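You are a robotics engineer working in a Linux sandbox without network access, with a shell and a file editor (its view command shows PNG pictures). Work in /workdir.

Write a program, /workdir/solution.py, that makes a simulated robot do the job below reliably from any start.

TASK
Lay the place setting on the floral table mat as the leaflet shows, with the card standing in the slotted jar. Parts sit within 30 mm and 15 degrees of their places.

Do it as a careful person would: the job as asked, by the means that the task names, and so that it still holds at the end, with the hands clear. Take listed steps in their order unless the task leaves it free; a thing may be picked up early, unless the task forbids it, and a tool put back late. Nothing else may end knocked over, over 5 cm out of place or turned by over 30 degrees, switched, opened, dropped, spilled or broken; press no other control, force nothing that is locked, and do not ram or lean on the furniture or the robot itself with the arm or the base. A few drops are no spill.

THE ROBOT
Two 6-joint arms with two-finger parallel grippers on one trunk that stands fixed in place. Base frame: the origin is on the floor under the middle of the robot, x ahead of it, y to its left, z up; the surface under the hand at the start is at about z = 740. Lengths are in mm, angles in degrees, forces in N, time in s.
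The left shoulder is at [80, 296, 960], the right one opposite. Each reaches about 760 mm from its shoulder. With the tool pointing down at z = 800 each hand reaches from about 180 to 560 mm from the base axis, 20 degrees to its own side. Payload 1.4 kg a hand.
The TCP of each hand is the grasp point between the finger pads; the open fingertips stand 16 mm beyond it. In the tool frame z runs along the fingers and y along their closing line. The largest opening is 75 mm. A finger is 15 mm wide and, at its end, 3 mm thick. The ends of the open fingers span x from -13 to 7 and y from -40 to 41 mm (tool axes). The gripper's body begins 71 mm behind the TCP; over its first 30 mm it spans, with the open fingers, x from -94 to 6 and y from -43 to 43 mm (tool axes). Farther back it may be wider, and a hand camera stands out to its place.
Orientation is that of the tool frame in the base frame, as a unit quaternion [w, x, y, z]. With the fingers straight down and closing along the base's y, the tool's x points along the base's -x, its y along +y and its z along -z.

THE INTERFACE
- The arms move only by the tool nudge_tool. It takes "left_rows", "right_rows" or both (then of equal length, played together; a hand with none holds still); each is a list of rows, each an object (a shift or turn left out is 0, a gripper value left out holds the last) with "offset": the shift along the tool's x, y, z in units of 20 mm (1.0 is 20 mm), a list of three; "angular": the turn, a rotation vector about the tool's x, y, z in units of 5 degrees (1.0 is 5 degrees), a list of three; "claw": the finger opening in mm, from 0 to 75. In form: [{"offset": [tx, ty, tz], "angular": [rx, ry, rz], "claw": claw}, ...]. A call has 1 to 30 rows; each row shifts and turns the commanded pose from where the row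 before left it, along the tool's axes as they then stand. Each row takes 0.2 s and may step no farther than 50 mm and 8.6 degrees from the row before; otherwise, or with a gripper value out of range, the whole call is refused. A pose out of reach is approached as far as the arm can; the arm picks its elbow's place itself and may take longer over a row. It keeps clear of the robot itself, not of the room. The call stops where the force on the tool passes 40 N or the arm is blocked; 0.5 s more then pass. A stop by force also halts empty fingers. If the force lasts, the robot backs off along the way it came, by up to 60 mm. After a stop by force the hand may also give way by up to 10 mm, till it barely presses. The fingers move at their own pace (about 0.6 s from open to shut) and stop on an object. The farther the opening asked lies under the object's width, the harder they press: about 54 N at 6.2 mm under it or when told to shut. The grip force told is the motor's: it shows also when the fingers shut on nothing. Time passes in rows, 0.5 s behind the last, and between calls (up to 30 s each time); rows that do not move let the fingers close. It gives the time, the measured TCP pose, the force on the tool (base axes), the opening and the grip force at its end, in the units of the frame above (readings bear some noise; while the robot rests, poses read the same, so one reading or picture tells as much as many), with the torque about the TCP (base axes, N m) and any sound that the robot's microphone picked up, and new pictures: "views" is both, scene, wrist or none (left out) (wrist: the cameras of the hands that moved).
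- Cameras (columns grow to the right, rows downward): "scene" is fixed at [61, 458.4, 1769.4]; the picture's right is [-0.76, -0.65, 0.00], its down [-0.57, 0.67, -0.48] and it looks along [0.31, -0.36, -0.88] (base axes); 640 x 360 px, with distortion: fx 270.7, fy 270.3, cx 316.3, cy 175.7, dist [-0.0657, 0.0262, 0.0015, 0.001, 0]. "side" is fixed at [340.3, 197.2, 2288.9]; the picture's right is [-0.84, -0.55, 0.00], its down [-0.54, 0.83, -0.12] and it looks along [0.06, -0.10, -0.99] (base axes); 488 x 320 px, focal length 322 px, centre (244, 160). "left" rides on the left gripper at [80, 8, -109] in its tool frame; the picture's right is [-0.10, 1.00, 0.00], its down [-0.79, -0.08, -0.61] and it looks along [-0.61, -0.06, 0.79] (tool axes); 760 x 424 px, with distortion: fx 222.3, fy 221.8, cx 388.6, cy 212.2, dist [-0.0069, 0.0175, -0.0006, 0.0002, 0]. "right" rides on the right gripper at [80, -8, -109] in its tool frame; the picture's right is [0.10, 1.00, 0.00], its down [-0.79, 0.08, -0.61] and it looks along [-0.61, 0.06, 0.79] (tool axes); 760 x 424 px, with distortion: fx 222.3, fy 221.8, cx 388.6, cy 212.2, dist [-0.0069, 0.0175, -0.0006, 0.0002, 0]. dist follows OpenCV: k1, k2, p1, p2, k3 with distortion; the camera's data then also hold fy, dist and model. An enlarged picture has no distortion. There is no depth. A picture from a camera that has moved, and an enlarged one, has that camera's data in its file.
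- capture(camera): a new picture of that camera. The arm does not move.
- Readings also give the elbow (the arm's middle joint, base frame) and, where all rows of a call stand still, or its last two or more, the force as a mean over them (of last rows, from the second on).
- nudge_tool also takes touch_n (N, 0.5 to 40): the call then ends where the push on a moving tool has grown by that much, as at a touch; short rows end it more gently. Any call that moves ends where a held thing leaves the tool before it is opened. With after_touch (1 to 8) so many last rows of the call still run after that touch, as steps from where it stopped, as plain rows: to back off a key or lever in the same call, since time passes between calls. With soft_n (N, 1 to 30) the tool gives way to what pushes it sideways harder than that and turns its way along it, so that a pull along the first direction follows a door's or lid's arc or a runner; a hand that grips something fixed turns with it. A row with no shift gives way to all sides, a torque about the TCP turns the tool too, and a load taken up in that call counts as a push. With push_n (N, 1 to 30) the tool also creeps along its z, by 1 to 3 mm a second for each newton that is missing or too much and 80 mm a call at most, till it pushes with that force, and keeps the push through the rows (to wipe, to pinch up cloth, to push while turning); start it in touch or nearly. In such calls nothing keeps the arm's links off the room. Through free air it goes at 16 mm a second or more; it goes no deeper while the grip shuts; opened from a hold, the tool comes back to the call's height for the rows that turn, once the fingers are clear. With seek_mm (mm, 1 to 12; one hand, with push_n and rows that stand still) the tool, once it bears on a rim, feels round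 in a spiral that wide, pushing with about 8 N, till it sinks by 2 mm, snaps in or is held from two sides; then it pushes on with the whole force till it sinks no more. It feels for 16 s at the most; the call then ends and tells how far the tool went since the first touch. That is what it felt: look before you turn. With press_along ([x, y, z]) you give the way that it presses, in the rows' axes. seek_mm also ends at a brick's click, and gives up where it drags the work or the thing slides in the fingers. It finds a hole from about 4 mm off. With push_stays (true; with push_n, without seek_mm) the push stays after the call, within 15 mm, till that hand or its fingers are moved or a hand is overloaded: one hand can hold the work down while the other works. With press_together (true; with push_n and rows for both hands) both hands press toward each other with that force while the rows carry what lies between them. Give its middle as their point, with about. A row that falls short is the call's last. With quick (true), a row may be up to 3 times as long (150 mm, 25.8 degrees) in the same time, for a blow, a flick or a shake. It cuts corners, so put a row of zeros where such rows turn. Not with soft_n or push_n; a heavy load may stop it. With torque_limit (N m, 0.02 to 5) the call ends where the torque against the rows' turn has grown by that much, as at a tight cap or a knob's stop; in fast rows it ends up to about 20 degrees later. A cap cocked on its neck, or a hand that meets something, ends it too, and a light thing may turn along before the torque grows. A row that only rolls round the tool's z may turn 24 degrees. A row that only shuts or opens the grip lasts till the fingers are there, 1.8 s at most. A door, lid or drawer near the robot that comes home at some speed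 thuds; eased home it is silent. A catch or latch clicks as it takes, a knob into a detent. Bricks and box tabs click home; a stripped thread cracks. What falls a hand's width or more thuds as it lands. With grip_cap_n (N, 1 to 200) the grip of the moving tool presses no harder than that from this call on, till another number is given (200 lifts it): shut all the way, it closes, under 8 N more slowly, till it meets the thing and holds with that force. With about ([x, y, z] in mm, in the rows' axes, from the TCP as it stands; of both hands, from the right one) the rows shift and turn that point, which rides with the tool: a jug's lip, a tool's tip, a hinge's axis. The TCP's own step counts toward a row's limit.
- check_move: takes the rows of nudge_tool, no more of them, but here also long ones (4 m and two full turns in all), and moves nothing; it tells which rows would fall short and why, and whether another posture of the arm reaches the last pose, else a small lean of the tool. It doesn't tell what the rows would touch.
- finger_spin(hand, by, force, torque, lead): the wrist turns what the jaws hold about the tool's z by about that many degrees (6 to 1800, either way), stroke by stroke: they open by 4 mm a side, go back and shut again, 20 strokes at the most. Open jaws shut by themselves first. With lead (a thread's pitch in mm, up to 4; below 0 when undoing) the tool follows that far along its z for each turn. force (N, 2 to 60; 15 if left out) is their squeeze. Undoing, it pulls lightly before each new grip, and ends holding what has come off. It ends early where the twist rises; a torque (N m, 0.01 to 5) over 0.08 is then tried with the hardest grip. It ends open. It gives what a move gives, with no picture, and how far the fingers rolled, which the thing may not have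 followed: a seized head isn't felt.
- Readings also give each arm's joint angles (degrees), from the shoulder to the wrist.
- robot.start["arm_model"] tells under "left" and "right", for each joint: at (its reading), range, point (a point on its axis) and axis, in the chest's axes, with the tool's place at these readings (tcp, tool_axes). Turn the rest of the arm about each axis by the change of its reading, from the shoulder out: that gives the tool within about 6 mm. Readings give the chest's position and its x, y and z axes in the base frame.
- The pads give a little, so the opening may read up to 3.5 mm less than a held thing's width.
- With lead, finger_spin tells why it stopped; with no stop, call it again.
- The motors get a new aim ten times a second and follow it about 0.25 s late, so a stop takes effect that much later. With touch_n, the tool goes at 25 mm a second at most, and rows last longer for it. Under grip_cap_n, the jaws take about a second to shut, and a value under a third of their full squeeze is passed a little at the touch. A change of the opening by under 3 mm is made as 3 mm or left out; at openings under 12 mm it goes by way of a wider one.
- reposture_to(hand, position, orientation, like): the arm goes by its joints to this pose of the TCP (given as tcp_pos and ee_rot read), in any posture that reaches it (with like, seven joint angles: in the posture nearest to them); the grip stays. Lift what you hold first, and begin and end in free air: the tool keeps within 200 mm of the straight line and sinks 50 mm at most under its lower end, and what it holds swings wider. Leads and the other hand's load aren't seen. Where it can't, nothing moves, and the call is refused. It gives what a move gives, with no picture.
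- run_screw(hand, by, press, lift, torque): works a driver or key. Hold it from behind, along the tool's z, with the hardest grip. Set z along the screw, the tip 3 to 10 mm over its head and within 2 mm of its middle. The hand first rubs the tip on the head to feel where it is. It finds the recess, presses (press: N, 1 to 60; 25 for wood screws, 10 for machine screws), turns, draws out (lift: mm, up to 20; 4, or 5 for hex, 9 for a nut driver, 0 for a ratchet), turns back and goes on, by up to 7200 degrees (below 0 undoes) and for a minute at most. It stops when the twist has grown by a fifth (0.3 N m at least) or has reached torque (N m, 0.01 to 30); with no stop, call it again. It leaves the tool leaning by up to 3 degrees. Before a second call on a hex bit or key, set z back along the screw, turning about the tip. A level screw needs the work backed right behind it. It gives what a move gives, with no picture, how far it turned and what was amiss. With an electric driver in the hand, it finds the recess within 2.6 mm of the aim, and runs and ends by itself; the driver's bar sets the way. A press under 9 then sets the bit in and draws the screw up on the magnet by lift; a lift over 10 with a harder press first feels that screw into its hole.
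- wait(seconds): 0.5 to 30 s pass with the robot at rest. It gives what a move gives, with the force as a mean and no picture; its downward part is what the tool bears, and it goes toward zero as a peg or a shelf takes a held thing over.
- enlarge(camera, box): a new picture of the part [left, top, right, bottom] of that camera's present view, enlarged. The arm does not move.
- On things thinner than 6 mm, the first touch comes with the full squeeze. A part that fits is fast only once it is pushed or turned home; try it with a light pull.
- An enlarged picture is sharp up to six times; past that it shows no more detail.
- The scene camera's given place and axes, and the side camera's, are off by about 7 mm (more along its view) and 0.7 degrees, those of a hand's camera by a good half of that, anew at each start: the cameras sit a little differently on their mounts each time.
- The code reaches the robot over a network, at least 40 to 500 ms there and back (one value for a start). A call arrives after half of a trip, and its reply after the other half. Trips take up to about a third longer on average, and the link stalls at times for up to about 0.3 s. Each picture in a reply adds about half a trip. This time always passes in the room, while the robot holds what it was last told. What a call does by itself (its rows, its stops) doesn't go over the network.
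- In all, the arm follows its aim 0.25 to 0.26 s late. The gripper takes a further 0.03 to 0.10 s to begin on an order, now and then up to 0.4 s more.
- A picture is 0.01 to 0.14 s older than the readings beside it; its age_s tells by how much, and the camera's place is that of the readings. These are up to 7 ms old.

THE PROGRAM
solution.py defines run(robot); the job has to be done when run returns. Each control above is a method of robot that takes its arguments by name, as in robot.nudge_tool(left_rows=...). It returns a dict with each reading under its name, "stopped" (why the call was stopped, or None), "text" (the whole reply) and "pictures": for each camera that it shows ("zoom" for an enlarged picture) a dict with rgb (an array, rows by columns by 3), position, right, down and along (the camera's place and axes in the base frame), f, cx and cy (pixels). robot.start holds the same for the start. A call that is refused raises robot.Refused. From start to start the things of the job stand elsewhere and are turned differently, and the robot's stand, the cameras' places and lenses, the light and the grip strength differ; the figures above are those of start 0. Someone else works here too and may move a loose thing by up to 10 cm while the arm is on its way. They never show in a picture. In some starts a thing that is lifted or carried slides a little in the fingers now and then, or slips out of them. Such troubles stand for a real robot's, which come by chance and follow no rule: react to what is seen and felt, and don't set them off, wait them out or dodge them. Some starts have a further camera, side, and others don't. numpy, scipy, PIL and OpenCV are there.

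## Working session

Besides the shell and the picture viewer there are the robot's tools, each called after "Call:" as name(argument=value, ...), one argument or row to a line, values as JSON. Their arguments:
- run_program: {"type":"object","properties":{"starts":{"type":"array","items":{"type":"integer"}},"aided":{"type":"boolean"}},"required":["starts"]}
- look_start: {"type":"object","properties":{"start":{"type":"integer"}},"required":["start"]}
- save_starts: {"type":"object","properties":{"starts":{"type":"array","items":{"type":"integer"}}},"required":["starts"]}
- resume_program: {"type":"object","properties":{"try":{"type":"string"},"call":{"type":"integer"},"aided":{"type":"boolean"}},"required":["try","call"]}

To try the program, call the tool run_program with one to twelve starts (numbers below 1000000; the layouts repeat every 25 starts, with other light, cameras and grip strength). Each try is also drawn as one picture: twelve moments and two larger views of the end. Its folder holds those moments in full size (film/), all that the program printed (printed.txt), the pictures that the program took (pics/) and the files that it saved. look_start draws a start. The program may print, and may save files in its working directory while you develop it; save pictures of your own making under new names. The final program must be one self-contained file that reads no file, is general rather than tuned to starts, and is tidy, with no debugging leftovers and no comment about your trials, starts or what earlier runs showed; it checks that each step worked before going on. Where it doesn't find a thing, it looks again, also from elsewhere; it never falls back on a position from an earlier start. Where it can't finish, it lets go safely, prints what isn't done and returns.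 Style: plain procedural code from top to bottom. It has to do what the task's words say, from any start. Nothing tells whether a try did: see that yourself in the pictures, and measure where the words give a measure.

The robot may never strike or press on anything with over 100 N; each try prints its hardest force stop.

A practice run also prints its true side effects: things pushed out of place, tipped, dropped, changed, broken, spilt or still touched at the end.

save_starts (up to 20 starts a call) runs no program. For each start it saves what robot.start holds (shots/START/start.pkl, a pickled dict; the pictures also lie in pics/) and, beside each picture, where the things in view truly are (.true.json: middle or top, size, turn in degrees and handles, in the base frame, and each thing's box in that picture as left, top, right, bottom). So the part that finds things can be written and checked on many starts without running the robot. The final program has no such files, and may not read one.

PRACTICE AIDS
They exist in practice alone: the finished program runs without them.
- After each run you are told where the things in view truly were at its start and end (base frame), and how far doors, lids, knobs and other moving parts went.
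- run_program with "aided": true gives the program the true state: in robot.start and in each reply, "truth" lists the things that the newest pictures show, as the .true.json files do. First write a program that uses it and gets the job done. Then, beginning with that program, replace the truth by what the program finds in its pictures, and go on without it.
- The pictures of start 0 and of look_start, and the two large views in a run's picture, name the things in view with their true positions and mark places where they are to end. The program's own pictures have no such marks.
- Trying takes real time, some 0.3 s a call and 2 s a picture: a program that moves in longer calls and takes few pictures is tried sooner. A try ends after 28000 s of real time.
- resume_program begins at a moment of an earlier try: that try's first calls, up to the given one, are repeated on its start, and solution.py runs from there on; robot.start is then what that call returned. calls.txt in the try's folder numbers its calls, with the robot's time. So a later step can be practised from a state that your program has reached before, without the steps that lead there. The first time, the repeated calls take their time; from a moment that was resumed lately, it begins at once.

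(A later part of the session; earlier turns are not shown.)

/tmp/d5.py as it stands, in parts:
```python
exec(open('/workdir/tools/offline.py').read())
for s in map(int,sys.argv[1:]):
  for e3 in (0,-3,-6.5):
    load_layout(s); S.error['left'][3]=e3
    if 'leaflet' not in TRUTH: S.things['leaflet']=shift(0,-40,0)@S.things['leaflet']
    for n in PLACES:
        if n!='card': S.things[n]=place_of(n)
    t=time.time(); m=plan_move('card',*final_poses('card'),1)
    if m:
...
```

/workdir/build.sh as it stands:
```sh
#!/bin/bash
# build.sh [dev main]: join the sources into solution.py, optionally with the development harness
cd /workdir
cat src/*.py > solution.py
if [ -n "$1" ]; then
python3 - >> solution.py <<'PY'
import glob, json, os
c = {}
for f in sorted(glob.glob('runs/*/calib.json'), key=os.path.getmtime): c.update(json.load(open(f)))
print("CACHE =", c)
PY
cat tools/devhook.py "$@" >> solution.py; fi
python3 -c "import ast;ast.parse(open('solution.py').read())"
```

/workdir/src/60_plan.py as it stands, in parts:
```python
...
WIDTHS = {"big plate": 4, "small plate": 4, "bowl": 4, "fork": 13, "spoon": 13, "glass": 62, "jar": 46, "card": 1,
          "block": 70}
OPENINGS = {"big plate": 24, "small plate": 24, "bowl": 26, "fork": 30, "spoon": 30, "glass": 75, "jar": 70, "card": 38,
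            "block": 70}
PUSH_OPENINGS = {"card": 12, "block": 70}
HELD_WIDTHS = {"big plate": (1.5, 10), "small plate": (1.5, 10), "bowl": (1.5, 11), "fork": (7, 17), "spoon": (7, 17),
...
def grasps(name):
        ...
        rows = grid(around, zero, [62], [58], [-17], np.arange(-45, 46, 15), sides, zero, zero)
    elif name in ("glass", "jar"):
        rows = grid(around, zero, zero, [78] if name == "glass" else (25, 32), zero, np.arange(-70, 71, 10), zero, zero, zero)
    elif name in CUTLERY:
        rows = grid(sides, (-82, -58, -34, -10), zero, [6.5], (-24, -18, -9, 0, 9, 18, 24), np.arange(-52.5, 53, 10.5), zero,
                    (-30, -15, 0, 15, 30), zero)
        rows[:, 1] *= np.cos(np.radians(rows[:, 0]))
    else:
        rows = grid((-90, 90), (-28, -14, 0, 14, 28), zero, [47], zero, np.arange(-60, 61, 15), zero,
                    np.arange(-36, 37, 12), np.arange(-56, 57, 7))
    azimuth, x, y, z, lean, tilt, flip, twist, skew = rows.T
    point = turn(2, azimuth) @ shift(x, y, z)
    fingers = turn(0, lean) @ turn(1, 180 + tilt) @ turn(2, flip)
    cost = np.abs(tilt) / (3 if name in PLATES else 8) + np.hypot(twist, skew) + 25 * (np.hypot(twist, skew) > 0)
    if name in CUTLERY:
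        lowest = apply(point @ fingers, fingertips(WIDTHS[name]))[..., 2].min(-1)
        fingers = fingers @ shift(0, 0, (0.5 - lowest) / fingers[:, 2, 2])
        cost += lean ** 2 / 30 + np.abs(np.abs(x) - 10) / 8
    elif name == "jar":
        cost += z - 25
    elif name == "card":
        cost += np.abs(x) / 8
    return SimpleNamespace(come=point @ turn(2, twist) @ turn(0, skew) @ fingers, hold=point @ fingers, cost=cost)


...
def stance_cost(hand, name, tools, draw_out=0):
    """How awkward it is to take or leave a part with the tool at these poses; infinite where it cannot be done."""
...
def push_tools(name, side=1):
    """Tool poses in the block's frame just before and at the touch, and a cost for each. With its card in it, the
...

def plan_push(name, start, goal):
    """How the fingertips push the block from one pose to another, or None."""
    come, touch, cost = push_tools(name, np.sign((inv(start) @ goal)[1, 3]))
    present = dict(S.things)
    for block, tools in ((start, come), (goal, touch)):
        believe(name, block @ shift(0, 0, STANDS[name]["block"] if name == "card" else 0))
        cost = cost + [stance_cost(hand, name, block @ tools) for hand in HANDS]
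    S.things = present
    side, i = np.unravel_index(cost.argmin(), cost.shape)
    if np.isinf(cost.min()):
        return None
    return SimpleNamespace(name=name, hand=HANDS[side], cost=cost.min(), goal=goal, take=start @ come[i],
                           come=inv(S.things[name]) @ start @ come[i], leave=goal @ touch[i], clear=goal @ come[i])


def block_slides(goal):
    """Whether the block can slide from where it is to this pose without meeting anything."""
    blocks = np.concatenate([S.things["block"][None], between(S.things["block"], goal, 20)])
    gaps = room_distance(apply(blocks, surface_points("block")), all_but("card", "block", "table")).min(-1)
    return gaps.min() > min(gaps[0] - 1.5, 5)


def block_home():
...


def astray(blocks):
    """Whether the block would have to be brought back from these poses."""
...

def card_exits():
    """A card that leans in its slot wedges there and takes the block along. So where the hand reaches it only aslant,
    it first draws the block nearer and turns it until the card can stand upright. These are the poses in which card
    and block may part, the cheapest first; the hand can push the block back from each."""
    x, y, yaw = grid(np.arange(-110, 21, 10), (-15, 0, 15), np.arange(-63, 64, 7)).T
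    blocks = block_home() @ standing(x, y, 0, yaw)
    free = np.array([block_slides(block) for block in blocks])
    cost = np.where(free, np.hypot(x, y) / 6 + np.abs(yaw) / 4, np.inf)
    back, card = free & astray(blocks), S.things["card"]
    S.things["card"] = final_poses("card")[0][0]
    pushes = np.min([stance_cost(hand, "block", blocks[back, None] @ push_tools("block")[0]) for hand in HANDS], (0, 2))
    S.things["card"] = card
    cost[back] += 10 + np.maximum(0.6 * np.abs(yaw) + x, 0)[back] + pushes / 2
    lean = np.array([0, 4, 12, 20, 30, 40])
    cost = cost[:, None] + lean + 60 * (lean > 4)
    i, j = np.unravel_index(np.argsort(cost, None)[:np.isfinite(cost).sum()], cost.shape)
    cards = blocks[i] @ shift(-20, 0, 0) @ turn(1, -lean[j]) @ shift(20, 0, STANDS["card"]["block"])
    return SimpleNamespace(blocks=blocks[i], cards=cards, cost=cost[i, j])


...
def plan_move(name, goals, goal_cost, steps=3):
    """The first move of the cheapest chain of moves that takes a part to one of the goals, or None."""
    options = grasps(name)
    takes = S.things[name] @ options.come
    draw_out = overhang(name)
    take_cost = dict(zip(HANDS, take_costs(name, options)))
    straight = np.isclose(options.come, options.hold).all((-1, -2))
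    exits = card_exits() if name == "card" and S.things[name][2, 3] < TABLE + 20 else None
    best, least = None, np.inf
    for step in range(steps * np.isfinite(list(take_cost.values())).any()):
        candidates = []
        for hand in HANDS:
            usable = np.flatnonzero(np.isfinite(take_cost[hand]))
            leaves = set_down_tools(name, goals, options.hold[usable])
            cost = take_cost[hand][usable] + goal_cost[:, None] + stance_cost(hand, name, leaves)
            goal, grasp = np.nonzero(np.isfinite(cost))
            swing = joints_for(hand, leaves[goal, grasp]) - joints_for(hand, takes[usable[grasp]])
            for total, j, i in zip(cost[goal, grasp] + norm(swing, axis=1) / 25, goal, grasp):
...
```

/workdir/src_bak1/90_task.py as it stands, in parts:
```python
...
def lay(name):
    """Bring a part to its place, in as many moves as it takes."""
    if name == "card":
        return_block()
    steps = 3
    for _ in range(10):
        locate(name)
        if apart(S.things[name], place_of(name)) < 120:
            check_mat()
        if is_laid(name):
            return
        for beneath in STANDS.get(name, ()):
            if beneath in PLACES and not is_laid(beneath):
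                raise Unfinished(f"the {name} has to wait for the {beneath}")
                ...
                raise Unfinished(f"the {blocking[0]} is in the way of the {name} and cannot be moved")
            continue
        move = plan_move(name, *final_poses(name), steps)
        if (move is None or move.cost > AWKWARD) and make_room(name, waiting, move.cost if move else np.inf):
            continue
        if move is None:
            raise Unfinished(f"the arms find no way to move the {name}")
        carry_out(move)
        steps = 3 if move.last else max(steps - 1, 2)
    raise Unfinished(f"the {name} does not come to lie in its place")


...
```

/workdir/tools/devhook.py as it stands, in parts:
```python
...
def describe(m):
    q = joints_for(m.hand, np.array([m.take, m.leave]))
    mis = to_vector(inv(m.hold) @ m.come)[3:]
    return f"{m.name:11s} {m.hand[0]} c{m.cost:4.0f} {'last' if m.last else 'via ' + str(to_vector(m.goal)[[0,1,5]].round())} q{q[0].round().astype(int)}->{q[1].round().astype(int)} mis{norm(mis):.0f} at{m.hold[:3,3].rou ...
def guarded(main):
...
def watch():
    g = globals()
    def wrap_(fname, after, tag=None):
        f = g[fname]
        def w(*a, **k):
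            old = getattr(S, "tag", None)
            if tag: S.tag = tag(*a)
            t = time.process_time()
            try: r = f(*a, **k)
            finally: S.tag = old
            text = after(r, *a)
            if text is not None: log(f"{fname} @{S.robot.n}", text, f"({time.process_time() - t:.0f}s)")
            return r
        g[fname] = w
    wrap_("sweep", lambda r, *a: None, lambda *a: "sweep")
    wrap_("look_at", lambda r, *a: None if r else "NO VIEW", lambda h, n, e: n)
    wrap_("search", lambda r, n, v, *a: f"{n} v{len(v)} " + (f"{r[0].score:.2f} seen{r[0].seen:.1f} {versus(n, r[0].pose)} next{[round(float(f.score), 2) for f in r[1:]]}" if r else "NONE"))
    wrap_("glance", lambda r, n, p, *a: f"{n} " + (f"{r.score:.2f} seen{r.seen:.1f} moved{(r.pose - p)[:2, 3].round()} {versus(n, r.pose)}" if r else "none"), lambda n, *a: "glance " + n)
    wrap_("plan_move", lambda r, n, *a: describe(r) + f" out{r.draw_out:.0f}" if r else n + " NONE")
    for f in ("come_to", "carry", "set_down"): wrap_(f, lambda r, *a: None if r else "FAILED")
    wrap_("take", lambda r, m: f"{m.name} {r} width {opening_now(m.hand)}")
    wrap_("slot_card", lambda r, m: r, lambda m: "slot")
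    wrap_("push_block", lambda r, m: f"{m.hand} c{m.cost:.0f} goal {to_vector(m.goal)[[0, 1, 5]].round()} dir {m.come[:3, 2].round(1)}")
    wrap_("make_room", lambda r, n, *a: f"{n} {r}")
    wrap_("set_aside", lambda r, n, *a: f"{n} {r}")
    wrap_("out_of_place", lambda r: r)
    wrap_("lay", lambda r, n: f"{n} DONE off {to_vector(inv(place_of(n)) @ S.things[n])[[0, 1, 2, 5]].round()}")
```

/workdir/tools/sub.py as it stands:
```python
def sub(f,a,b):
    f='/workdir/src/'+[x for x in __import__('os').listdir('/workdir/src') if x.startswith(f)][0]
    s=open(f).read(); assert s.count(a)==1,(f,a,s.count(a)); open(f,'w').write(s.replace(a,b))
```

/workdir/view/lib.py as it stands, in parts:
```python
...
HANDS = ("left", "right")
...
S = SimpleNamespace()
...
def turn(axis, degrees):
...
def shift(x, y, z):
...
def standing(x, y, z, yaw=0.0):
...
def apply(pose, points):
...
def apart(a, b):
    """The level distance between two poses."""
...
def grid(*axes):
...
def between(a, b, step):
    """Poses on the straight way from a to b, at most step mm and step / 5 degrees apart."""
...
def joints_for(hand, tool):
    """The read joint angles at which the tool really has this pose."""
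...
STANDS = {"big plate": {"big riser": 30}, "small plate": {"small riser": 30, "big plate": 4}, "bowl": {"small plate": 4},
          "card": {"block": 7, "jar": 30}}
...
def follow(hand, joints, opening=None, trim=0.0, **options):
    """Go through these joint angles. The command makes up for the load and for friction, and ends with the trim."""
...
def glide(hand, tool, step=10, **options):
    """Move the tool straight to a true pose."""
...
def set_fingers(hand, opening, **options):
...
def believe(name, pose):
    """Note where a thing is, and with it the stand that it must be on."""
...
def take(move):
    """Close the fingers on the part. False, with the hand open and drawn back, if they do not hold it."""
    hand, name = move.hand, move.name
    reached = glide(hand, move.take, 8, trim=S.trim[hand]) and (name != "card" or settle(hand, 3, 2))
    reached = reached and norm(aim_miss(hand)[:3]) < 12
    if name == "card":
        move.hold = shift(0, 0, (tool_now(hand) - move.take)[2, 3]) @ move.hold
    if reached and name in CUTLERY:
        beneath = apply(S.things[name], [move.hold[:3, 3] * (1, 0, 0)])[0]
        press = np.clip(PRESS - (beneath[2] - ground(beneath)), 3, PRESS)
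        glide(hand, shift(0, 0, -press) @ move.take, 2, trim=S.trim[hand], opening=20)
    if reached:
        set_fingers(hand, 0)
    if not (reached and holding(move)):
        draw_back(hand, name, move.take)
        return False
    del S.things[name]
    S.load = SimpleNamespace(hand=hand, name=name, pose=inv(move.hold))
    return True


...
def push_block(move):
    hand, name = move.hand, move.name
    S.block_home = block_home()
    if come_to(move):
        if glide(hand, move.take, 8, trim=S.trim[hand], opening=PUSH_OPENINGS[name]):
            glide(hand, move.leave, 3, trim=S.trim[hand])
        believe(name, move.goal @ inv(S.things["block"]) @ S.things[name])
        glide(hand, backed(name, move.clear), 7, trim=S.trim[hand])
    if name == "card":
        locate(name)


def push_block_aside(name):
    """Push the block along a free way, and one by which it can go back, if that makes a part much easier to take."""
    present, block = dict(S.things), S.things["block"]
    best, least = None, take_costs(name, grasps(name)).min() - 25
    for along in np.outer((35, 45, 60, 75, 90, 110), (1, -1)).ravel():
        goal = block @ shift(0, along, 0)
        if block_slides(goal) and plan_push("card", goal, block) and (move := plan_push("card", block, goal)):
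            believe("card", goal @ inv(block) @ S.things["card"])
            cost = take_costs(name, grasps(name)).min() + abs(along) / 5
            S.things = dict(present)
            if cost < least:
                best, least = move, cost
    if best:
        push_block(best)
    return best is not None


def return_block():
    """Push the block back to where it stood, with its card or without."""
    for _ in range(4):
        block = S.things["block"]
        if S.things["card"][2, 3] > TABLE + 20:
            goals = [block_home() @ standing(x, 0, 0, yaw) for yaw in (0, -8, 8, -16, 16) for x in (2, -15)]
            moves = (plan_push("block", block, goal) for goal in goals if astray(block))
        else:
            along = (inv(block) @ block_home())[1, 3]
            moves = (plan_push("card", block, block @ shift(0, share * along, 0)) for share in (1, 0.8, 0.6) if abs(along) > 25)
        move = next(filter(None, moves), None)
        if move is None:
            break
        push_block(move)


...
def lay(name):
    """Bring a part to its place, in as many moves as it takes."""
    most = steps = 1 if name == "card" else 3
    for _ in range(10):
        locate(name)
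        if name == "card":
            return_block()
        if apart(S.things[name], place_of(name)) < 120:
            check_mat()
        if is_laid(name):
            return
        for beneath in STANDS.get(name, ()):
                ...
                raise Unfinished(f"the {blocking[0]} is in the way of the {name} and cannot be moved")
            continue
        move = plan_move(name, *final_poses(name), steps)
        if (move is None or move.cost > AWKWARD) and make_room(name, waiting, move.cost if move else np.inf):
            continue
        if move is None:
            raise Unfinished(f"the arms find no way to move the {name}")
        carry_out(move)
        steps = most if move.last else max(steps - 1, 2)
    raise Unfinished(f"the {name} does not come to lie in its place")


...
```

```bash
cd /workdir && python3 - <<'EOF'
exec(open('tools/sub.py').read())
sub('60','''        rows = grid((-90, 90), (-28, -14, 0, 14, 28), zero, [47], zero, np.arange(-60, 61, 15), zero,
                    np.arange(-36, 37, 12), np.arange(-56, 57, 7))
''','''        rows = grid((-90, 90), (-32, -16, 0, 16, 32), zero, [46], zero, np.arange(-60, 61, 15), zero,
                    np.arange(-60, 61, 12), np.arange(-42, 43, 7))
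''')
sub('60','''    elif name == "card":
        cost += np.abs(x) / 8
    return SimpleNamespace(come=point @ turn(2, twist) @ turn(0, skew) @ fingers, hold=point @ fingers, cost=cost)
''','''    come = point @ turn(2, twist) @ turn(0, skew) @ fingers
    if name == "card":
        across, along, depth = np.moveaxis(apply(inv(come), grid(zero, np.arange(-40, 41, 8), np.arange(15, 56, 8))), -1, 0)
        by_fingers = (depth < 18) & (across < 10) & (across > 0.8 * depth - 20)
        cost += np.abs(x) / 8 + np.maximum(2 * np.abs(skew) - 30, 0) - np.abs(twist) / 3
        cost[(np.abs(along) * by_fingers).max(-1) > OPENINGS[name] / 2 - 2] = np.inf
    usable = np.isfinite(cost)
    return SimpleNamespace(come=come[usable], hold=(point @ fingers)[usable], cost=cost[usable])
''')
sub('60','"jar": 70, "card": 38,\n            "block": 70}','"jar": 70, "card": 54,\n            "block": 60}')
sub('60','PUSH_OPENINGS = {"card": 12, "block": 70}','PUSH_OPENINGS = {"card": 12, "block": 60}')
sub('60','          "block": 70}\nOPEN','          "block": 60}\nOPEN')
sub('60','''    best, least = None, np.inf
    for step in range(steps''','''    best, least, steps = None, np.inf, 1 if name == "card" else steps
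    for step in range(steps''')
sub('90','''    most = steps = 1 if name == "card" else 3
''','''    steps = 3
''')
sub('90','steps = most if move.last','steps = 3 if move.last')

s=open('src/60_plan.py').read()
a=s.index('def plan_push(name'); b=s.index('def block_slides(')
s=s[:a]+'''def plan_push(name, way):
    """How the fingertips push the block along a way of poses, or None."""
    come, touch, cost = push_tools(name, np.sign((inv(way[0]) @ way[-1])[1, 3]))
    present = dict(S.things)
    for block, tools in ((way[0], come), (way[-1], touch)):
        believe(name, block @ shift(0, 0, STANDS[name]["block"] if name == "card" else 0))
        cost = cost + [stance_cost(hand, name, block @ tools) for hand in HANDS]
    S.things = present
    side, i = np.unravel_index(cost.argmin(), cost.shape)
    if np.isinf(cost.min()):
        return None
    return SimpleNamespace(name=name, hand=HANDS[side], goal=way[-1], take=way[0] @ come[i], stroke=np.array(way) @ touch[i],
                           come=inv(S.things[name]) @ way[0] @ come[i], clear=way[-1] @ come[i])


def ways_home(blocks):
    """Ways on which spread fingers can push the empty block toward its home: it turns about one fingertip and then goes
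    straight ahead. With them, for each, how badly it misses."""
    offsets = np.arange(-15, 16, 5)
    relative = inv(blocks) @ block_home()
    yaws = np.degrees(np.arctan2(relative[..., 1, :1], relative[..., 0, :1])) + offsets
    pivots = shift(-20, np.sign(yaws) * PUSH_OPENINGS["block"] / 2, 0)
    turning = [blocks[..., None, :, :] @ pivots @ turn(2, share * yaws) @ inv(pivots) for share in np.linspace(0, 1, 5)]
    ends = turning[-1] @ shift(np.maximum((inv(turning[-1]) @ block_home())[..., 0, 3], 0), 0, 0)
    return np.stack([*turning, ends], -3), apart(ends, block_home()) + np.abs(offsets)


'''+s[b:]
open('src/60_plan.py','w').write(s)
sub('60','''    cost[back] += 10 + np.maximum(0.6 * np.abs(yaw) + x, 0)[back] + pushes / 2
''','''    cost[back] += 10 + ways_home(blocks[back])[1].min(-1) + pushes / 2
''')
sub('80','''        if glide(hand, move.take, 8, trim=S.trim[hand], opening=PUSH_OPENINGS[name]):
            glide(hand, move.leave, 3, trim=S.trim[hand])
''','''        if glide(hand, move.take, 8, trim=S.trim[hand], opening=PUSH_OPENINGS[name]):
            corners = [move.take, *move.stroke]
            stroke = np.concatenate([between(a, b, 4) for a, b in zip(corners, corners[1:])])
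            follow(hand, joints_for(hand, stroke), trim=S.trim[hand])
''')
sub('80','plan_push("card", goal, block) and (move := plan_push("card", block, goal))','plan_push("card", [goal, block]) and (move := plan_push("card", [block, goal]))')
sub('80','''            goals = [block_home() @ standing(x, 0, 0, yaw) for yaw in (0, -8, 8, -16, 16) for x in (2, -15)]
            moves = (plan_push("block", block, goal) for goal in goals if astray(block))
''','''            ways, misses = ways_home(block)
            moves = (plan_push("block", way) for way in ways[np.argsort(misses)] if astray(block) and apart(way[-1], block) > 8)
''')
sub('80','plan_push("card", block, block @ shift(0, share * along, 0))','plan_push("card", [block, block @ shift(0, share * along, 0)])')
sub('70','''    if reached:
        set_fingers(hand, 0)
''','''    if reached and name == "card":
        set_fingers(hand, 0, grip_cap_n=5)
    if reached:
        set_fingers(hand, 0, grip_cap_n=200)
''')
EOF
sed -i 's/f"{m.hand} c{m.cost:.0f} goal/f"{m.hand} goal/' tools/devhook.py
sed -i 's/mis = to_vector(inv(m.hold) @ m.come)\[3:\]/mis = to_vector(inv(m.hold) @ m.come)[3:]; R = (m.come @ inv(m.hold))/; s/mis{norm(mis):.0f} at/mis{norm(mis):.0f} lean{np.degrees(np.arccos(min(R[2,2],1))):.0f} at/' tools/devhook.py
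python3 /tmp/d5.py 1 6 17 19 22 23 24
```

```text
1 0 l c  99 last q[-4 72 50 19 52 60]->[-11  54  75  34  59  69] mis39 lean14 at[  0. -32.  46.] exit [-50.   0.  42.] 0.0 13
1 -3 l c 110 last q[-4 78 38 28 52 60]->[-10  57  69  40  59  70] mis39 lean14 at[  0. -32.  46.] exit [-50.   0.  42.] 0.0 12
1 -6.5 l c 132 last q[-6 69 59  4 39 49]->[-10  62  60  48  59  70] mis52 lean21 at[  0. -32.  46.] exit [-50.   0.  49.] 4.0 10
6 0 l c  81 last q[11 64 57 29 38 67]->[ 1 44 86 51 45 91] mis28 lean14 at[ 0.  0. 46.] exit [-40.   0.  14.] 4.0 17
6 -3 l c  84 last q[10 69 49 36 38 67]->[ 1 46 82 57 45 91] mis28 lean14 at[ 0.  0. 46.] exit [-60.   0.  14.] 4.0 15
6 -6.5 l c  98 last q[ 7 67 53 28 29 52]->[-1 49 76 60 45 88] mis39 lean14 at[  0. -16.  46.] exit [-70.   0.  21.] 4.0 13
17 0 l c 101 last q[ 0 75 44 18 49 55]->[-5 45 92 34 60 79] mis39 lean14 at[  0. -32.  46.] exit [-50.   0.  56.] 0.0 13
17 -3 l c 116 last q[ 0 75 47 14 47 58]->[-5 47 87 40 60 80] mis42 lean21 at[  0. -32.  46.] exit [-50.   0.  56.] 0.0 13
17 -6.5 l c 126 last q[-1 75 48  9 37 47]->[-3 51 80 51 60 84] mis52 lean21 at[  0. -16.  46.] exit [-50.   0.  56.] 0.0 10
19 0 l c  80 last q[ 1 69 44 44 24 69]->[-11  42  85  47  30  77] mis28 lean14 at[ 0.  0. 46.] exit [-70.   0.   7.] 4.0 17
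19 -3 l c  86 last q[ 4 69 48 38 39 69]->[-8 45 84 46 45 79] mis28 lean14 at[  0. -16.  46.] exit [-70.   0.  21.] 0.0 15
19 -6.5 l c  97 last q[ 4 69 49 33 33 56]->[-5 48 78 55 45 82] mis39 lean14 at[ 0.  0. 46.] exit [-70.   0.  28.] 0.0 14
22 0 l c 119 last q[ 6 69 46 41 42 77]->[-15  54  67  44  44  69] mis50 lean14 at[  0. -32.  46.] exit [-40.  -0.  63.] 4.0 13
22 -3 l c 137 last q[ 7 70 47 37 41 78]->[-13  57  61  52  44  72] mis52 lean21 at[  0. -16.  46.] exit [-40.  -0.  63.] 4.0 11
22 -6.5 l c 182 last q[11 73 52 20 57 83]->[-7 62 58 55 60 77] mis59 lean35 at[ 0.  0. 46.] exit [-40.  -0.  63.] 4.0 9
23 0 l c 120 last q[-1 74 49  4 36 40]->[-9 54 74 36 59 72] mis50 lean14 at[-0. 32. 46.] exit [-70.   0.  28.] 0.0 11
23 -3 l c 129 last q[-1 80 37 13 36 40]->[-9 57 68 43 59 73] mis50 lean14 at[-0. 32. 46.] exit [-90.   0.  35.] 0.0 9
23 -6.5 l c 159 last q[-4 78 44  4 28 47]->[-10  62  60  48  59  70] mis55 lean28 at[-0. 16. 46.] exit [-90.   0.  35.] 0.0 8
24 0 l c  57 last q[-1 68 52 22 29 51]->[-9 53 69 49 45 77] mis18 lean14 at[-0. 16. 46.] exit [-20.  15.  14.] 0.0 9
24 -3 l c  63 last q[ 0 71 46 29 30 53]->[-7 57 62 57 45 80] mis18 lean14 at[-0. 32. 46.] exit [-20.  -0.  14.] 4.0 7
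24 -6.5 l c  85 last q[-1 71 55  4 27 17]->[-7 62 58 55 60 77] mis36 lean0 at[ 0.  0. 46.] exit [-20.  15.  14.] 4.0 7
```

```bash
cd /workdir && ./build.sh tools/main_card.py
```

```text
(no output)
```

Call:
run_program(
  starts=[51,67,72,73,6],
  aided=true,
)

```text
start 51: the program ran to its end; ended at 182 s after 79 calls; force stops 0; side effects: none; picture: runs/029_start51/film.png
truly, at the start (base frame, mm): blue-rimmed plate middle [329.0, 330.0, 780.0], turned -61.0 degrees; small lattice plate middle [289.0, -454.0, 780.0], turned -111.0 degrees; blue floral bowl middle [541.0, -349.0, 774.0], turned -22.0 degrees; bamboo fork middle [784.0, 195.0, 746.0], turned -57.0 degrees; bamboo spoon middle [568.0, 407.0, 764.0], turned -8.0 degrees; green glass middle [708.0, -473.0, 790.0], turned -43.0 degrees; slotted jar middle [581.0, 233.0, 761.0], turned -110.0 degrees; green-edged card middle [687.0, 182.0, 774.0], turned -111.0 degrees; floral table mat middle [416.0, -50.0, 742.0], turned -90.0 degrees; plate riser middle [289.0, -454.0, 755.0], turned -111.0 degrees; cutlery rest middle [600.0, 418.0, 749.0], turned -88.0 degrees
truly, at the end (base frame, mm): blue-rimmed plate middle [329.0, 330.0, 780.0], turned -61.0 degrees; small lattice plate middle [289.0, -454.0, 780.0], turned -111.0 degrees; blue floral bowl middle [541.0, -349.0, 774.0], turned -22.0 degrees; bamboo fork middle [820.0, 198.0, 746.0], turned -34.0 degrees; bamboo spoon middle [568.0, 407.0, 764.0], turned -8.0 degrees; green glass middle [708.0, -473.0, 790.0], turned -43.0 degrees; slotted jar middle [531.0, 120.0, 766.0], turned -86.0 degrees; green-edged card middle [531.0, 109.0, 802.0], turned -86.0 degrees; cutlery rest middle [600.0, 418.0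, 749.0], turned -88.0 degrees

start 67: the program ran to its end; ended at 399 s after 153 calls; force stops 0; side effects: none; picture: runs/029_start67/film.png
truly, at the start (base frame, mm): blue-rimmed plate middle [277.0, 394.0, 780.0], turned -77.0 degrees; small lattice plate middle [254.0, -368.0, 780.0], turned -97.0 degrees; blue floral bowl middle [494.0, -313.0, 774.0], turned 89.0 degrees; bamboo fork middle [512.0, 453.0, 764.0], turned 179.0 degrees; bamboo spoon middle [566.0, 453.0, 764.0], turned 179.0 degrees; green glass middle [493.0, -451.0, 790.0], turned -36.0 degrees; slotted jar middle [540.0, 316.0, 761.0], turned -176.0 degrees; green-edged card middle [710.0, 232.0, 774.0], turned -103.0 degrees; plate riser middle [277.0, 394.0, 755.0], turned -77.0 degrees; plate riser middle [254.0, -368.0, 755.0], turned -97.0 degrees; cutlery rest middle [539.0, 450.0, 749.0], turned -91.0 degrees; floral table mat middle [366.0, 0.0, 742.0], turned -90.0 degrees
truly, at the end (base frame, mm): blue-rimmed plate middle [277.0, 394.0, 780.0], turned -77.0 degrees; small lattice plate middle [254.0, -368.0, 780.0], turned -97.0 degrees; blue floral bowl middle [494.0, -313.0, 774.0], turned 89.0 degrees; bamboo fork middle [512.0, 453.0, 764.0], turned 179.0 degrees; bamboo spoon middle [566.0, 453.0, 764.0], turned 179.0 degrees; green glass middle [493.0, -451.0, 790.0], turned -36.0 degrees; slotted jar middle [454.0, 175.0, 766.0], turned -102.0 degrees; green-edged card middle [471.0, 152.0, 772.0], turned -113.0 degrees; floral table mat middle [366.0, 0.0, 742.0], turned -90.0 degrees; cutlery rest middle [539.0, 450.0, 749.0], turned -91.0 degrees

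start 72: the program ran to its end; ended at 192 s after 78 calls; force stops 0; side effects: none; picture: runs/029_start72/film.png
truly, at the start (base frame, mm): blue-rimmed plate middle [301.0, 375.0, 780.0], turned -97.0 degrees; small lattice plate middle [291.0, -425.0, 780.0], turned -98.0 degrees; blue floral bowl middle [576.0, -366.0, 774.0], turned -178.0 degrees; bamboo fork middle [782.0, 326.0, 746.0], turned -61.0 degrees; bamboo spoon middle [569.0, 373.0, 764.0], turned 176.0 degrees; green glass middle [636.0, -517.0, 790.0], turned 128.0 degrees; slotted jar middle [578.0, 230.0, 761.0], turned -74.0 degrees; green-edged card middle [675.0, 308.0, 774.0], turned -122.0 degrees; plate riser middle [301.0, 375.0, 755.0], turned -97.0 degrees; floral table mat middle [416.0, -50.0, 742.0], turned -90.0 degrees; cutlery rest middle [542.0, 371.0, 749.0], turned -94.0 degrees; card block middle [675.0, 308.0, 750.0], turned -122.0 degrees; plate riser middle [291.0, -425.0, 755.0], turned -98.0 degrees
truly, at the end (base frame, mm): blue-rimmed plate middle [301.0, 375.0, 780.0], turned -97.0 degrees; small lattice plate middle [291.0, -425.0, 780.0], turned -98.0 degrees; blue floral bowl middle [576.0, -366.0, 774.0], turned -178.0 degrees; bamboo fork middle [791.0, 325.0, 746.0], turned -57.0 degrees; bamboo spoon middle [569.0, 373.0, 764.0], turned 176.0 degrees; green glass middle [636.0, -517.0, 790.0], turned 128.0 degrees; slotted jar middle [540.0, 115.0, 766.0], turned -88.0 degrees; green-edged card middle [540.0, 118.0, 802.0], turned -88.0 degrees; plate riser middle [291.0, -425.0, 755.0], turned -98.0 degrees; plate riser middle [301.0, 375.0, 755.0], turned -97.0 degrees; cutlery rest middle [542.0, 371.0, 749.0], turned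 -94.0 degrees

start 73: the program ran to its end; ended at 374 s after 126 calls; force stops 0; side effects: none; picture: runs/029_start73/film.png
truly, at the start (base frame, mm): blue-rimmed plate middle [302.0, 308.0, 780.0], turned -91.0 degrees; small lattice plate middle [318.0, -443.0, 780.0], turned -80.0 degrees; blue floral bowl middle [593.0, -451.0, 774.0], turned -95.0 degrees; bamboo fork middle [706.0, 396.0, 750.0], turned 97.0 degrees; bamboo spoon middle [458.0, 85.0, 751.0], turned -116.0 degrees; green glass middle [729.0, -523.0, 790.0], turned 128.0 degrees; slotted jar middle [500.0, 271.0, 761.0], turned -100.0 degrees; green-edged card middle [725.0, 185.0, 774.0], turned -99.0 degrees; floral table mat middle [416.0, -100.0, 742.0], turned -90.0 degrees; plate riser middle [318.0, -443.0, 755.0], turned -80.0 degrees; place setting leaflet middle [722.0, -101.0, 873.0], turned -87.0 degrees
truly, at the end (base frame, mm): blue-rimmed plate middle [302.0, 308.0, 780.0], turned -91.0 degrees; small lattice plate middle [318.0, -443.0, 780.0], turned -80.0 degrees; blue floral bowl middle [593.0, -451.0, 774.0], turned -95.0 degrees; bamboo fork middle [706.0, 396.0, 750.0], turned 97.0 degrees; bamboo spoon middle [343.0, 102.0, 751.0], turned -90.0 degrees; green glass middle [729.0, -523.0, 790.0], turned 128.0 degrees; slotted jar middle [529.0, 73.0, 766.0], turned -95.0 degrees; green-edged card middle [531.0, 75.0, 802.0], turned -95.0 degrees; card block middle [728.0, 202.0, 750.0], turned -108.0 degrees; floral table mat middle [416.0, -100.0, 742.0], turned -90.0 degrees; place setting leaflet middle [722.0, -101.0, 873.0], turned -87.0 degrees; cutlery rest middle [633.0, 358.0, 749.0], turned -82.0 degrees
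 try: r = f(*a, **k)
             ~^^^^^^^^^
  File "solution.py", line 1810, in lay
    carry_out(move)
    ~~~~~~~~~^^^^^^
  File "solution.py", line 1661, in carry_out
    arrived = carry(move) and (slot_card if move.name == "card" else set_down)(move)
              ~~~~~^^^^^^
  File "solution.py", line 1986, in carry
    if m.name == "card": peek("block", note="gripped"); log("exit", to_vector(inv(S.gauge) @ m.block))
                                                                                             ^^^^^^^
AttributeError: 'types.SimpleNamespace' object has no attribute 'block'

start 6: the program ran to its end; ended at 187 s after 78 calls; force stops 0; side effects: none; picture: runs/029_start6/film.png
truly, at the start (base frame, mm): blue-rimmed plate middle [298.0, 384.0, 780.0], turned -118.0 degrees; small lattice plate middle [298.0, -300.0, 780.0], turned -85.0 degrees; blue floral bowl middle [497.0, -302.0, 774.0], turned 177.0 degrees; bamboo fork middle [589.0, 510.0, 764.0], turned -164.0 degrees; bamboo spoon middle [660.0, 565.0, 754.0], turned -173.0 degrees; green glass middle [349.0, -480.0, 790.0], turned 44.0 degrees; slotted jar middle [535.0, 337.0, 761.0], turned -109.0 degrees; green-edged card middle [658.0, 340.0, 774.0], turned -85.0 degrees; plate riser middle [298.0, -300.0, 755.0], turned -85.0 degrees; floral table mat middle [366.0, 50.0, 742.0], turned -90.0 degrees; card block middle [658.0, 340.0, 750.0], turned -85.0 degrees; cutlery rest middle [616.0, 515.0, 749.0], turned -74.0 degrees
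truly, at the end (base frame, mm): blue-rimmed plate middle [298.0, 384.0, 780.0], turned -118.0 degrees; small lattice plate middle [298.0, -300.0, 780.0], turned -85.0 degrees; blue floral bowl middle [497.0, -302.0, 774.0], turned 177.0 degrees; bamboo fork middle [589.0, 510.0, 764.0], turned -164.0 degrees; bamboo spoon middle [660.0, 565.0, 754.0], turned -173.0 degrees; green glass middle [349.0, -480.0, 790.0], turned 44.0 degrees; slotted jar middle [487.0, 218.0, 766.0], turned -87.0 degrees; green-edged card middle [487.0, 228.0, 802.0], turned -87.0 degrees; plate riser middle [298.0, -300.0, 755.0], turned -85.0 degrees
```

```bash
cd /workdir; for s in 51 67 72 73 6; do echo "== $s"; grep -v '^#' runs/029_start$s/log.txt | grep -E 'PEEK|exit|push_block|plan_move.* card|take.*card|slot_card|Trace|Error|NO VIEW' | cut -c1-190; done
```

```text
== 51
   PEEK start block ([687.0, 182.0, 750.0], 'yaw', -111.0, 'tilt', 0, [740.0, 760.0])
plan_move @32 card        l c 116 last q[-3 74 38 31 31 56]->[-8 49 76 44 43 77] mis50 lean14 at[-0. 32. 46.] out0 (12s)
plan_move @32 card        l c 116 last q[-3 74 38 31 31 56]->[-8 49 76 44 43 77] mis50 lean14 at[-0. 32. 46.] out0 (7s)
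take @39 card True width 1.1 (0s)
   PEEK gripped block ([730.0, 175.0, 753.0], 'yaw', -63.0, 'tilt', 11, [740.0, 767.0])
exit [632.8 201.8 739.5   0.    0.   19.9]
   PEEK carried block ([633.0, 193.0, 750.0], 'yaw', -70.0, 'tilt', 0, [740.0, 760.0])
slot_card @54 True (1s)
   PEEK before push block ([633.0, 193.0, 750.0], 'yaw', -70.0, 'tilt', 0, [740.0, 760.0])
push_block @73 left goal [680. 168. -32.] dir [ 0.6 -0.  -0.8] (0s)
   PEEK after push block ([689.0, 179.0, 750.0], 'yaw', -116.0, 'tilt', 0, [740.0, 760.0])
   PEEK  card ([531.0, 109.0, 802.0], 'yaw', -86.0, 'tilt', 1, [775.0, 830.0])
   PEEK  block None
== 67
   PEEK start block ([710.0, 232.0, 750.0], 'yaw', -103.0, 'tilt', 0, [740.0, 760.0])
plan_move @38 card        l c 188 last q[   3   76   51   11   15 -105]->[  1  54  73  60  29 -86] mis55 lean42 at[ 0. 16. 46.] out0 (11s)
plan_move @38 card        l c 181 last q[ 3 76 48  6 37 55]->[  3  57  68  70  59 101] mis55 lean28 at[-0. 32. 46.] out0 (7s)
take @49 card True width 0.4 (0s)
   PEEK gripped block ([774.0, 241.0, 761.0], 'yaw', -66.0, 'tilt', 46, [740.0, 783.0])
exit [608.  274.1 739.5   0.    0.   21.8]
   PEEK carried block ([615.0, 255.0, 750.0], 'yaw', -69.0, 'tilt', 0, [740.0, 760.0])
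slot_card @63 True (4s)
   PEEK  card ([471.0, 152.0, 772.0], 'yaw', -113.0, 'tilt', 0, [745.0, 800.0])
   PEEK  block None
== 72
   PEEK start block ([675.0, 308.0, 750.0], 'yaw', -122.0, 'tilt', 0, [740.0, 760.0])
plan_move @35 card        l c 131 last q[ 7 66 51 35 43 75]->[-14  50  74  37  45  67] mis50 lean14 at[  0. -16.  46.] out0 (10s)
plan_move @35 card        l c 120 last q[ 7 66 51 35 43 75]->[-14  50  74  37  45  67] mis50 lean14 at[  0. -16.  46.] out0 (9s)
take @46 card True width 0.8 (0s)
   PEEK gripped block ([668.0, 314.0, 753.0], 'yaw', -74.0, 'tilt', 10, [740.0, 767.0])
exit [651.7 339.2 740.    0.    0.   31.1]
   PEEK carried block ([651.0, 337.0, 750.0], 'yaw', -59.0, 'tilt', 0, [740.0, 760.0])
slot_card @54 True (0s)
   PEEK before push block ([651.0, 337.0, 750.0], 'yaw', -59.0, 'tilt', 0, [740.0, 760.0])
push_block @72 left goal [686. 316. -32.] dir [ 0.6  0.  -0.8] (0s)
   PEEK after push block ([711.0, 343.0, 750.0], 'yaw', -92.0, 'tilt', 0, [740.0, 760.0])
   PEEK  card ([540.0, 118.0, 802.0], 'yaw', -88.0, 'tilt', 0, [775.0, 830.0])
   PEEK  block None
== 73
   PEEK start block ([725.0, 185.0, 750.0], 'yaw', -99.0, 'tilt', 0, [740.0, 760.0])
plan_move @74 card        l c 104 last q[-5 76 42 10 44 48]->[-16  57  69  35  60  72] mis39 lean14 at[  0. -32.  46.] out0 (9s)
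plan_move @74 card        l c 104 last q[-5 76 42 10 44 48]->[-16  57  69  35  60  72] mis39 lean14 at[  0. -32.  46.] out0 (6s)
take @78 card True width 0.6 (0s)
   PEEK gripped block ([717.0, 189.0, 754.0], 'yaw', -63.0, 'tilt', 11, [740.0, 767.0])
exit [658.1 196.8 740.    0.    0.   25.4]
   PEEK carried block ([656.0, 199.0, 750.0], 'yaw', -65.0, 'tilt', 0, [740.0, 760.0])
slot_card @95 True (1s)
   PEEK before push block ([656.0, 199.0, 750.0], 'yaw', -65.0, 'tilt', 0, [740.0, 760.0])
push_block @111 left goal [727. 190.  -4.] dir [ 0.7  0.  -0.7] (0s)
   PEEK after push block ([728.0, 202.0, 750.0], 'yaw', -108.0, 'tilt', 0, [740.0, 760.0])
plan_move @112 card        l c   4 last q[-12  60  59  58  31 -97]->[-13  58  65  49  31 -99] mis0 lean0 at[ 0.  0. 46.] out0 (4s)
take @121 card True width 0.3 (0s)
   PEEK gripped block ([728.0, 202.0, 750.0], 'yaw', -108.0, 'tilt', 0, [740.0, 760.0])
Traceback (most recent call last):
AttributeError: 'types.SimpleNamespace' object has no attribute 'block'
== 6
   PEEK start block ([658.0, 340.0, 750.0], 'yaw', -85.0, 'tilt', 0, [740.0, 760.0])
plan_move @30 card        l c  87 last q[11 70 46 38 39 67]->[ 1 46 83 55 46 90] mis28 lean14 at[ 0.  0. 46.] out0 (13s)
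plan_move @30 card        l c  87 last q[11 70 46 38 39 67]->[ 1 46 83 55 46 90] mis28 lean14 at[ 0.  0. 46.] out0 (10s)
take @36 card True width 0.7 (0s)
   PEEK gripped block ([667.0, 344.0, 754.0], 'yaw', -61.0, 'tilt', 11, [740.0, 767.0])
exit [602.2 336.3 740.    0.    0.   18.9]
   PEEK carried block ([599.0, 340.0, 750.0], 'yaw', -72.0, 'tilt', 0, [740.0, 760.0])
slot_card @53 True (1s)
   PEEK before push block ([599.0, 340.0, 750.0], 'yaw', -72.0, 'tilt', 0, [740.0, 760.0])
push_block @72 left goal [663. 341.   5.] dir [ 0.6 -0.  -0.8] (0s)
   PEEK after push block ([664.0, 349.0, 750.0], 'yaw', -85.0, 'tilt', 0, [740.0, 760.0])
   PEEK  card ([487.0, 228.0, 802.0], 'yaw', -87.0, 'tilt', 0, [775.0, 830.0])
   PEEK  block None
```

```bash
cd /workdir && grep -A40 'plan_move @38 card.*c 181' runs/029_start67/log.txt | cut -c1-170; echo; grep -v '^#' runs/029_start73/log.txt | sed -n '/slot_card/,$p' | head -12 | cut -c1-170; grep -A14 'before push' runs/029_start72/log.txt | cut -c1-170
```

```text
plan_move @38 card        l c 181 last q[ 3 76 48  6 37 55]->[  3  57  68  70  59 101] mis55 lean28 at[-0. 32. 46.] out0 (7s)
make_room @38 card False (7s)
#39 t107 l n30 [679.  255.9 944. ] miss [ -4.7  -4.3 122.5] q [  4.  51.  62.  24.  16. -97.] F [0.2, -0.2, 1.0] op 53.8 0.0   
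#40 t110 l n9 [685.5 260.  819.9] miss [ 1.8 -0.2 -1.5] q [   4.   63.   69.    5.   16. -104.] F [0.7, -0.5, -0.3] op 53.8 0.1   
#41 t111 l n2 [682.8 259.4 818.4] miss [-0.9 -0.8 -3.1] q [   4.   63.   71.    4.   16. -104.] F [0.4, -0.5, -0.2] op 53.8 0.1   
#42 t112 l n2 [682.7 260.4 820.7] miss [-0.9  0.1 -0.8] q [   4.   63.   70.    5.   16. -104.] F [-0.5, 0.4, -0.5] op 53.8 0.0   
#43 enlarge {'camera': 'left', 'box': [229, 27, 619, 245]}
glance @43 card 0.88 seen0.6 moved[-3.  2.] [710 236 746 -12] err[-1  5  0] yaw1 (0s)
#44 t113 l n1 [682.3 262.9 826.7] miss [2.  0.4 5.2] q [   4.   62.   71.    5.   16. -104.] F [3.0, -1.2, -0.6] op 53.8 0.1   
#45 t115 l n6 [712.8 252.9 796.7] miss [-0.3  1.1  4.2] q [   3.   74.   53.   11.   16. -104.] F [-3.2, 0.3, 0.7] op 53.8 0.1   
#46 t116 l n2 [714.7 252.3 795.7] miss [1.6 0.5 3.2] q [   3.   74.   53.   10.   15. -105.] F [4.8, 0.9, -1.5] op 53.8 0.1   
#47 t117 l n2 [713.2 251.8 793. ] miss [ 0.2 -0.   0.5] q [   3.   74.   54.    9.   15. -105.] F [-2.2, -0.7, 0.8] op 53.8 0.0   
#48 t121 l n1 [720.4 251.4 805.1] miss [ 7.3 -0.5 12.6] q [   3.   74.   53.    8.   16. -105.] F [4.5, 0.0, 0.5] op 0.4 51.9 {'grip_cap_n': 5}  
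#49 t122 l n1 [720.1 251.1 804.6] miss [ 7.  -0.8 12.1] q [   3.   74.   53.    7.   16. -105.] F [1.4, 0.8, 1.5] op 0.4 52.1 {'grip_cap_n': 200}  
take @49 card True width 0.4 (0s)
#50 capture {'camera': 'side'}
   PEEK gripped block ([774.0, 241.0, 761.0], 'yaw', -66.0, 'tilt', 46, [740.0, 783.0])
exit [608.  274.1 739.5   0.    0.   21.8]
#51 t129 l n30 [617.  283.8 813.1] miss [126.1  98.5 -33. ] q [  10.   69.   49.   53.   29. -103.] F [2.4, -0.5, 1.7] op 0.4 52.3   
#52 t133 l n17 [494.3 185.9 847.4] miss [3.4 0.5 1.3] q [  1.  52.  71.  64.  30. -86.] F [2.5, 0.9, -0.4] op 0.4 51.9   
#53 capture {'camera': 'side'}
   PEEK carried block ([615.0, 255.0, 750.0], 'yaw', -69.0, 'tilt', 0, [740.0, 760.0])
#54 t135 l n3 [516.3 184.9 845.5] miss [ 0.5  0.6 -0.6] q [  0.  59.  58.  71.  30. -86.] F [-4.7, -0.6, 0.1] op 0.4 51.9   
#55 enlarge {'camera': 'left', 'box': [304, 111, 534, 239]}
glance @55 jar 0.26 seen0.9 moved[-1. -5.] [489 164 745  -2] err[12  3  0] yaw22 (0s)
#56 t139 l n14 [568.6 222.5 873.6] miss [ 0.1  0.  -1.4] q [  7.  58.  62.  51.  43. -81.] F [-0.4, -0.1, 0.2] op 0.4 52.0   
#57 enlarge {'camera': 'left', 'box': [395, 59, 659, 206]}
#58 t146 l n24 [495.6  60.4 883.3] miss [-0.8  0.4 -3. ] q [-13.  61.  49.  63.  42. -35.] F [1.0, -0.7, -0.5] op 0.4 52.1   
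#59 enlarge {'camera': 'left', 'box': [379, 128, 760, 341]}
search @59 jar v2 0.60 seen1.0 [474 164 745 -23] err[-3  2  0] yaw1 next[0.32, 0.29] (1s)
#60 t153 l n21 [482.2 176.3 847.3] miss [ 2.  -2.   0.8] q [ -1.  66.  44.  87.  28. -65.] F [-0.1, -0.3, 0.2] op 0.4 52.3   
#61 t154 l n1 [483.1 176.5 845. ] miss [ 2.9 -1.8  1.5] q [ -1.  67.  43.  87.  28. -65.] F [-5.1, -1.1, 0.9] op 0.4 52.1   
#62 t155 l n2 [480.7 177.9 842.2] miss [ 0.5 -0.4 -1.3] q [ -1.  66.  45.  86.  27. -65.] F [-4.3, -0.9, 0.8] op 0.4 51.4   
#63 t158 l n13 [481.2 177.2 817.2] miss [ 1.  -1.1 -1.3] q [ -1.  68.  48.  82.  27. -65.] F [-4.3, 0.1, -0.7] op 0.4 51.9   
slot_card @63 True (4s)
#64 t159 l n1 [479.3 179.9 814.9] miss [-0.9  1.6 -3.6] q [ -1.  68.  48.  82.  27. -65.] F [0.1, 0.4, -0.1] op 54.4 0.0   
#65 t161 l n7 [479.5 186.9 829.5] miss [ -4.9 -12.  -27.6] q [ -0.  69.  42.  88.  27. -65.] F [-5.0, -0.9, -1.2] op 54.4 0.0   ['left hand out of reach, approached as fa
#66 t165 l n14 [431.9 242.5 915.2] miss [-15.3 -11.7 -31.9] q [-14.  27.  86.  61. -22. -35.] F [-0.9, -0.4, -2.1] op 54.4 0.1   
#67 reposture_to {'hand': 'left', 'position': [435.69999999999993, 248.4, 912.6000000000001], 'like': [13.6, 27.0, 0.0, 86.4, 60.7, 111.8, 35.2], 'orientation': [0.124065
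#68 t167 l n1 [446.1 254.6 945.7] miss [-1.1  0.4 -1.4] q [-12.  28.  78.  66. -21. -33.] F [-1.5, 0.2, -0.9] op 54.4 0.0   
#69 enlarge {'camera': 'left', 'box': [61, 0, 339, 155]}

slot_card @95 True (1s)
search @101 card v2 0.52 seen1.0 [530  81 786  -4] err[-8  3 11] yaw-1 tilt2 next[0.39] (2s)
   PEEK before push block ([656.0, 199.0, 750.0], 'yaw', -65.0, 'tilt', 0, [740.0, 760.0])
believed [658.1 196.8 740.    0.    0.   25.4]
push_block @111 left goal [727. 190.  -4.] dir [ 0.7  0.  -0.7] (0s)
   PEEK after push block ([728.0, 202.0, 750.0], 'yaw', -108.0, 'tilt', 0, [740.0, 760.0])
glance @112 mat none (0s)
plan_move @112 card        l c   4 last q[-12  60  59  58  31 -97]->[-13  58  65  49  31 -99] mis0 lean0 at[ 0.  0. 46.] out0 (4s)
glance @116 card 0.40 seen1.0 moved[-4. -1.] [526  80 795  -7] err[-11   2  21] yaw-3 tilt2 (0s)
take @121 card True width 0.3 (0s)
   PEEK gripped block ([728.0, 202.0, 750.0], 'yaw', -108.0, 'tilt', 0, [740.0, 760.0])
Traceback (most recent call last):
believed [651.7 339.2 740.    0.    0.   31.1]
#62 t151 l n10 [687.6 244.9 884.9] miss [ 0.3  0.7 -0.2] q [-9. 45. 80.  7.  1. 97.] F [-1.7, 0.1, -0.5] op 54.0 0.1   
#63 enlarge {'camera': 'left', 'box': [0, 0, 342, 191]}
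#64 t155 l n9 [600.5 202.3 876.4] miss [-0.4 -0.2 -1.1] q [-25.  51.  68.  38. -36.  79.] F [-0.9, 0.0, 0.6] op 54.0 0.1   
#65 enlarge {'camera': 'left', 'box': [201, 0, 473, 152]}
#66 t161 l n24 [596.8 300.6 798.2] miss [ 1.9 -0.6 -0.1] q [ -3.  47.  84.  15. -18. -34.] F [1.4, 0.1, 1.0] op 60.0 0.0   
#67 t162 l n2 [595.9 300.8 797.7] miss [ 1.1 -0.4 -0.6] q [ -3.  47.  85.  14. -18. -33.] F [2.8, -0.9, -0.9] op 60.0 0.1   
#68 t164 l n6 [617.6 315.  762.4] miss [1.3 0.7 1.4] q [ -2.  55.  78.  12. -17. -32.] F [-3.5, 0.2, -0.5] op 60.0 0.2   
#69 t171 l n30 [635.8 328.3 764.8] miss [-22.2  -4.8   3.8] q [  2.  56.  75.   9.  -4. -11.] F [-1.3, -0.3, 0.5] op 60.0 0.0   
#70 t178 l n30 [647.3 333.6 762.8] miss [-10.7   0.6   1.8] q [ 5. 60. 68. 13. 10. 11.] F [-0.3, -0.5, 0.4] op 60.0 0.2   
#71 t184 l n25 [657.9 333.8 762.7] miss [-0.2  0.8  1.7] q [ 7. 67. 53. 27. 21. 30.] F [-1.2, -1.2, 0.5] op 60.0 0.0   
#72 t186 l n8 [625.1 352.1 798.1] miss [-1.3 -0.5 -0.2] q [ 9. 55. 68. 25. 22. 32.] F [1.2, 0.7, -0.5] op 60.0 0.1   
push_block @72 left goal [686. 316. -32.] dir [ 0.6  0.  -0.8] (0s)
#73 capture {'camera': 'side'}
```

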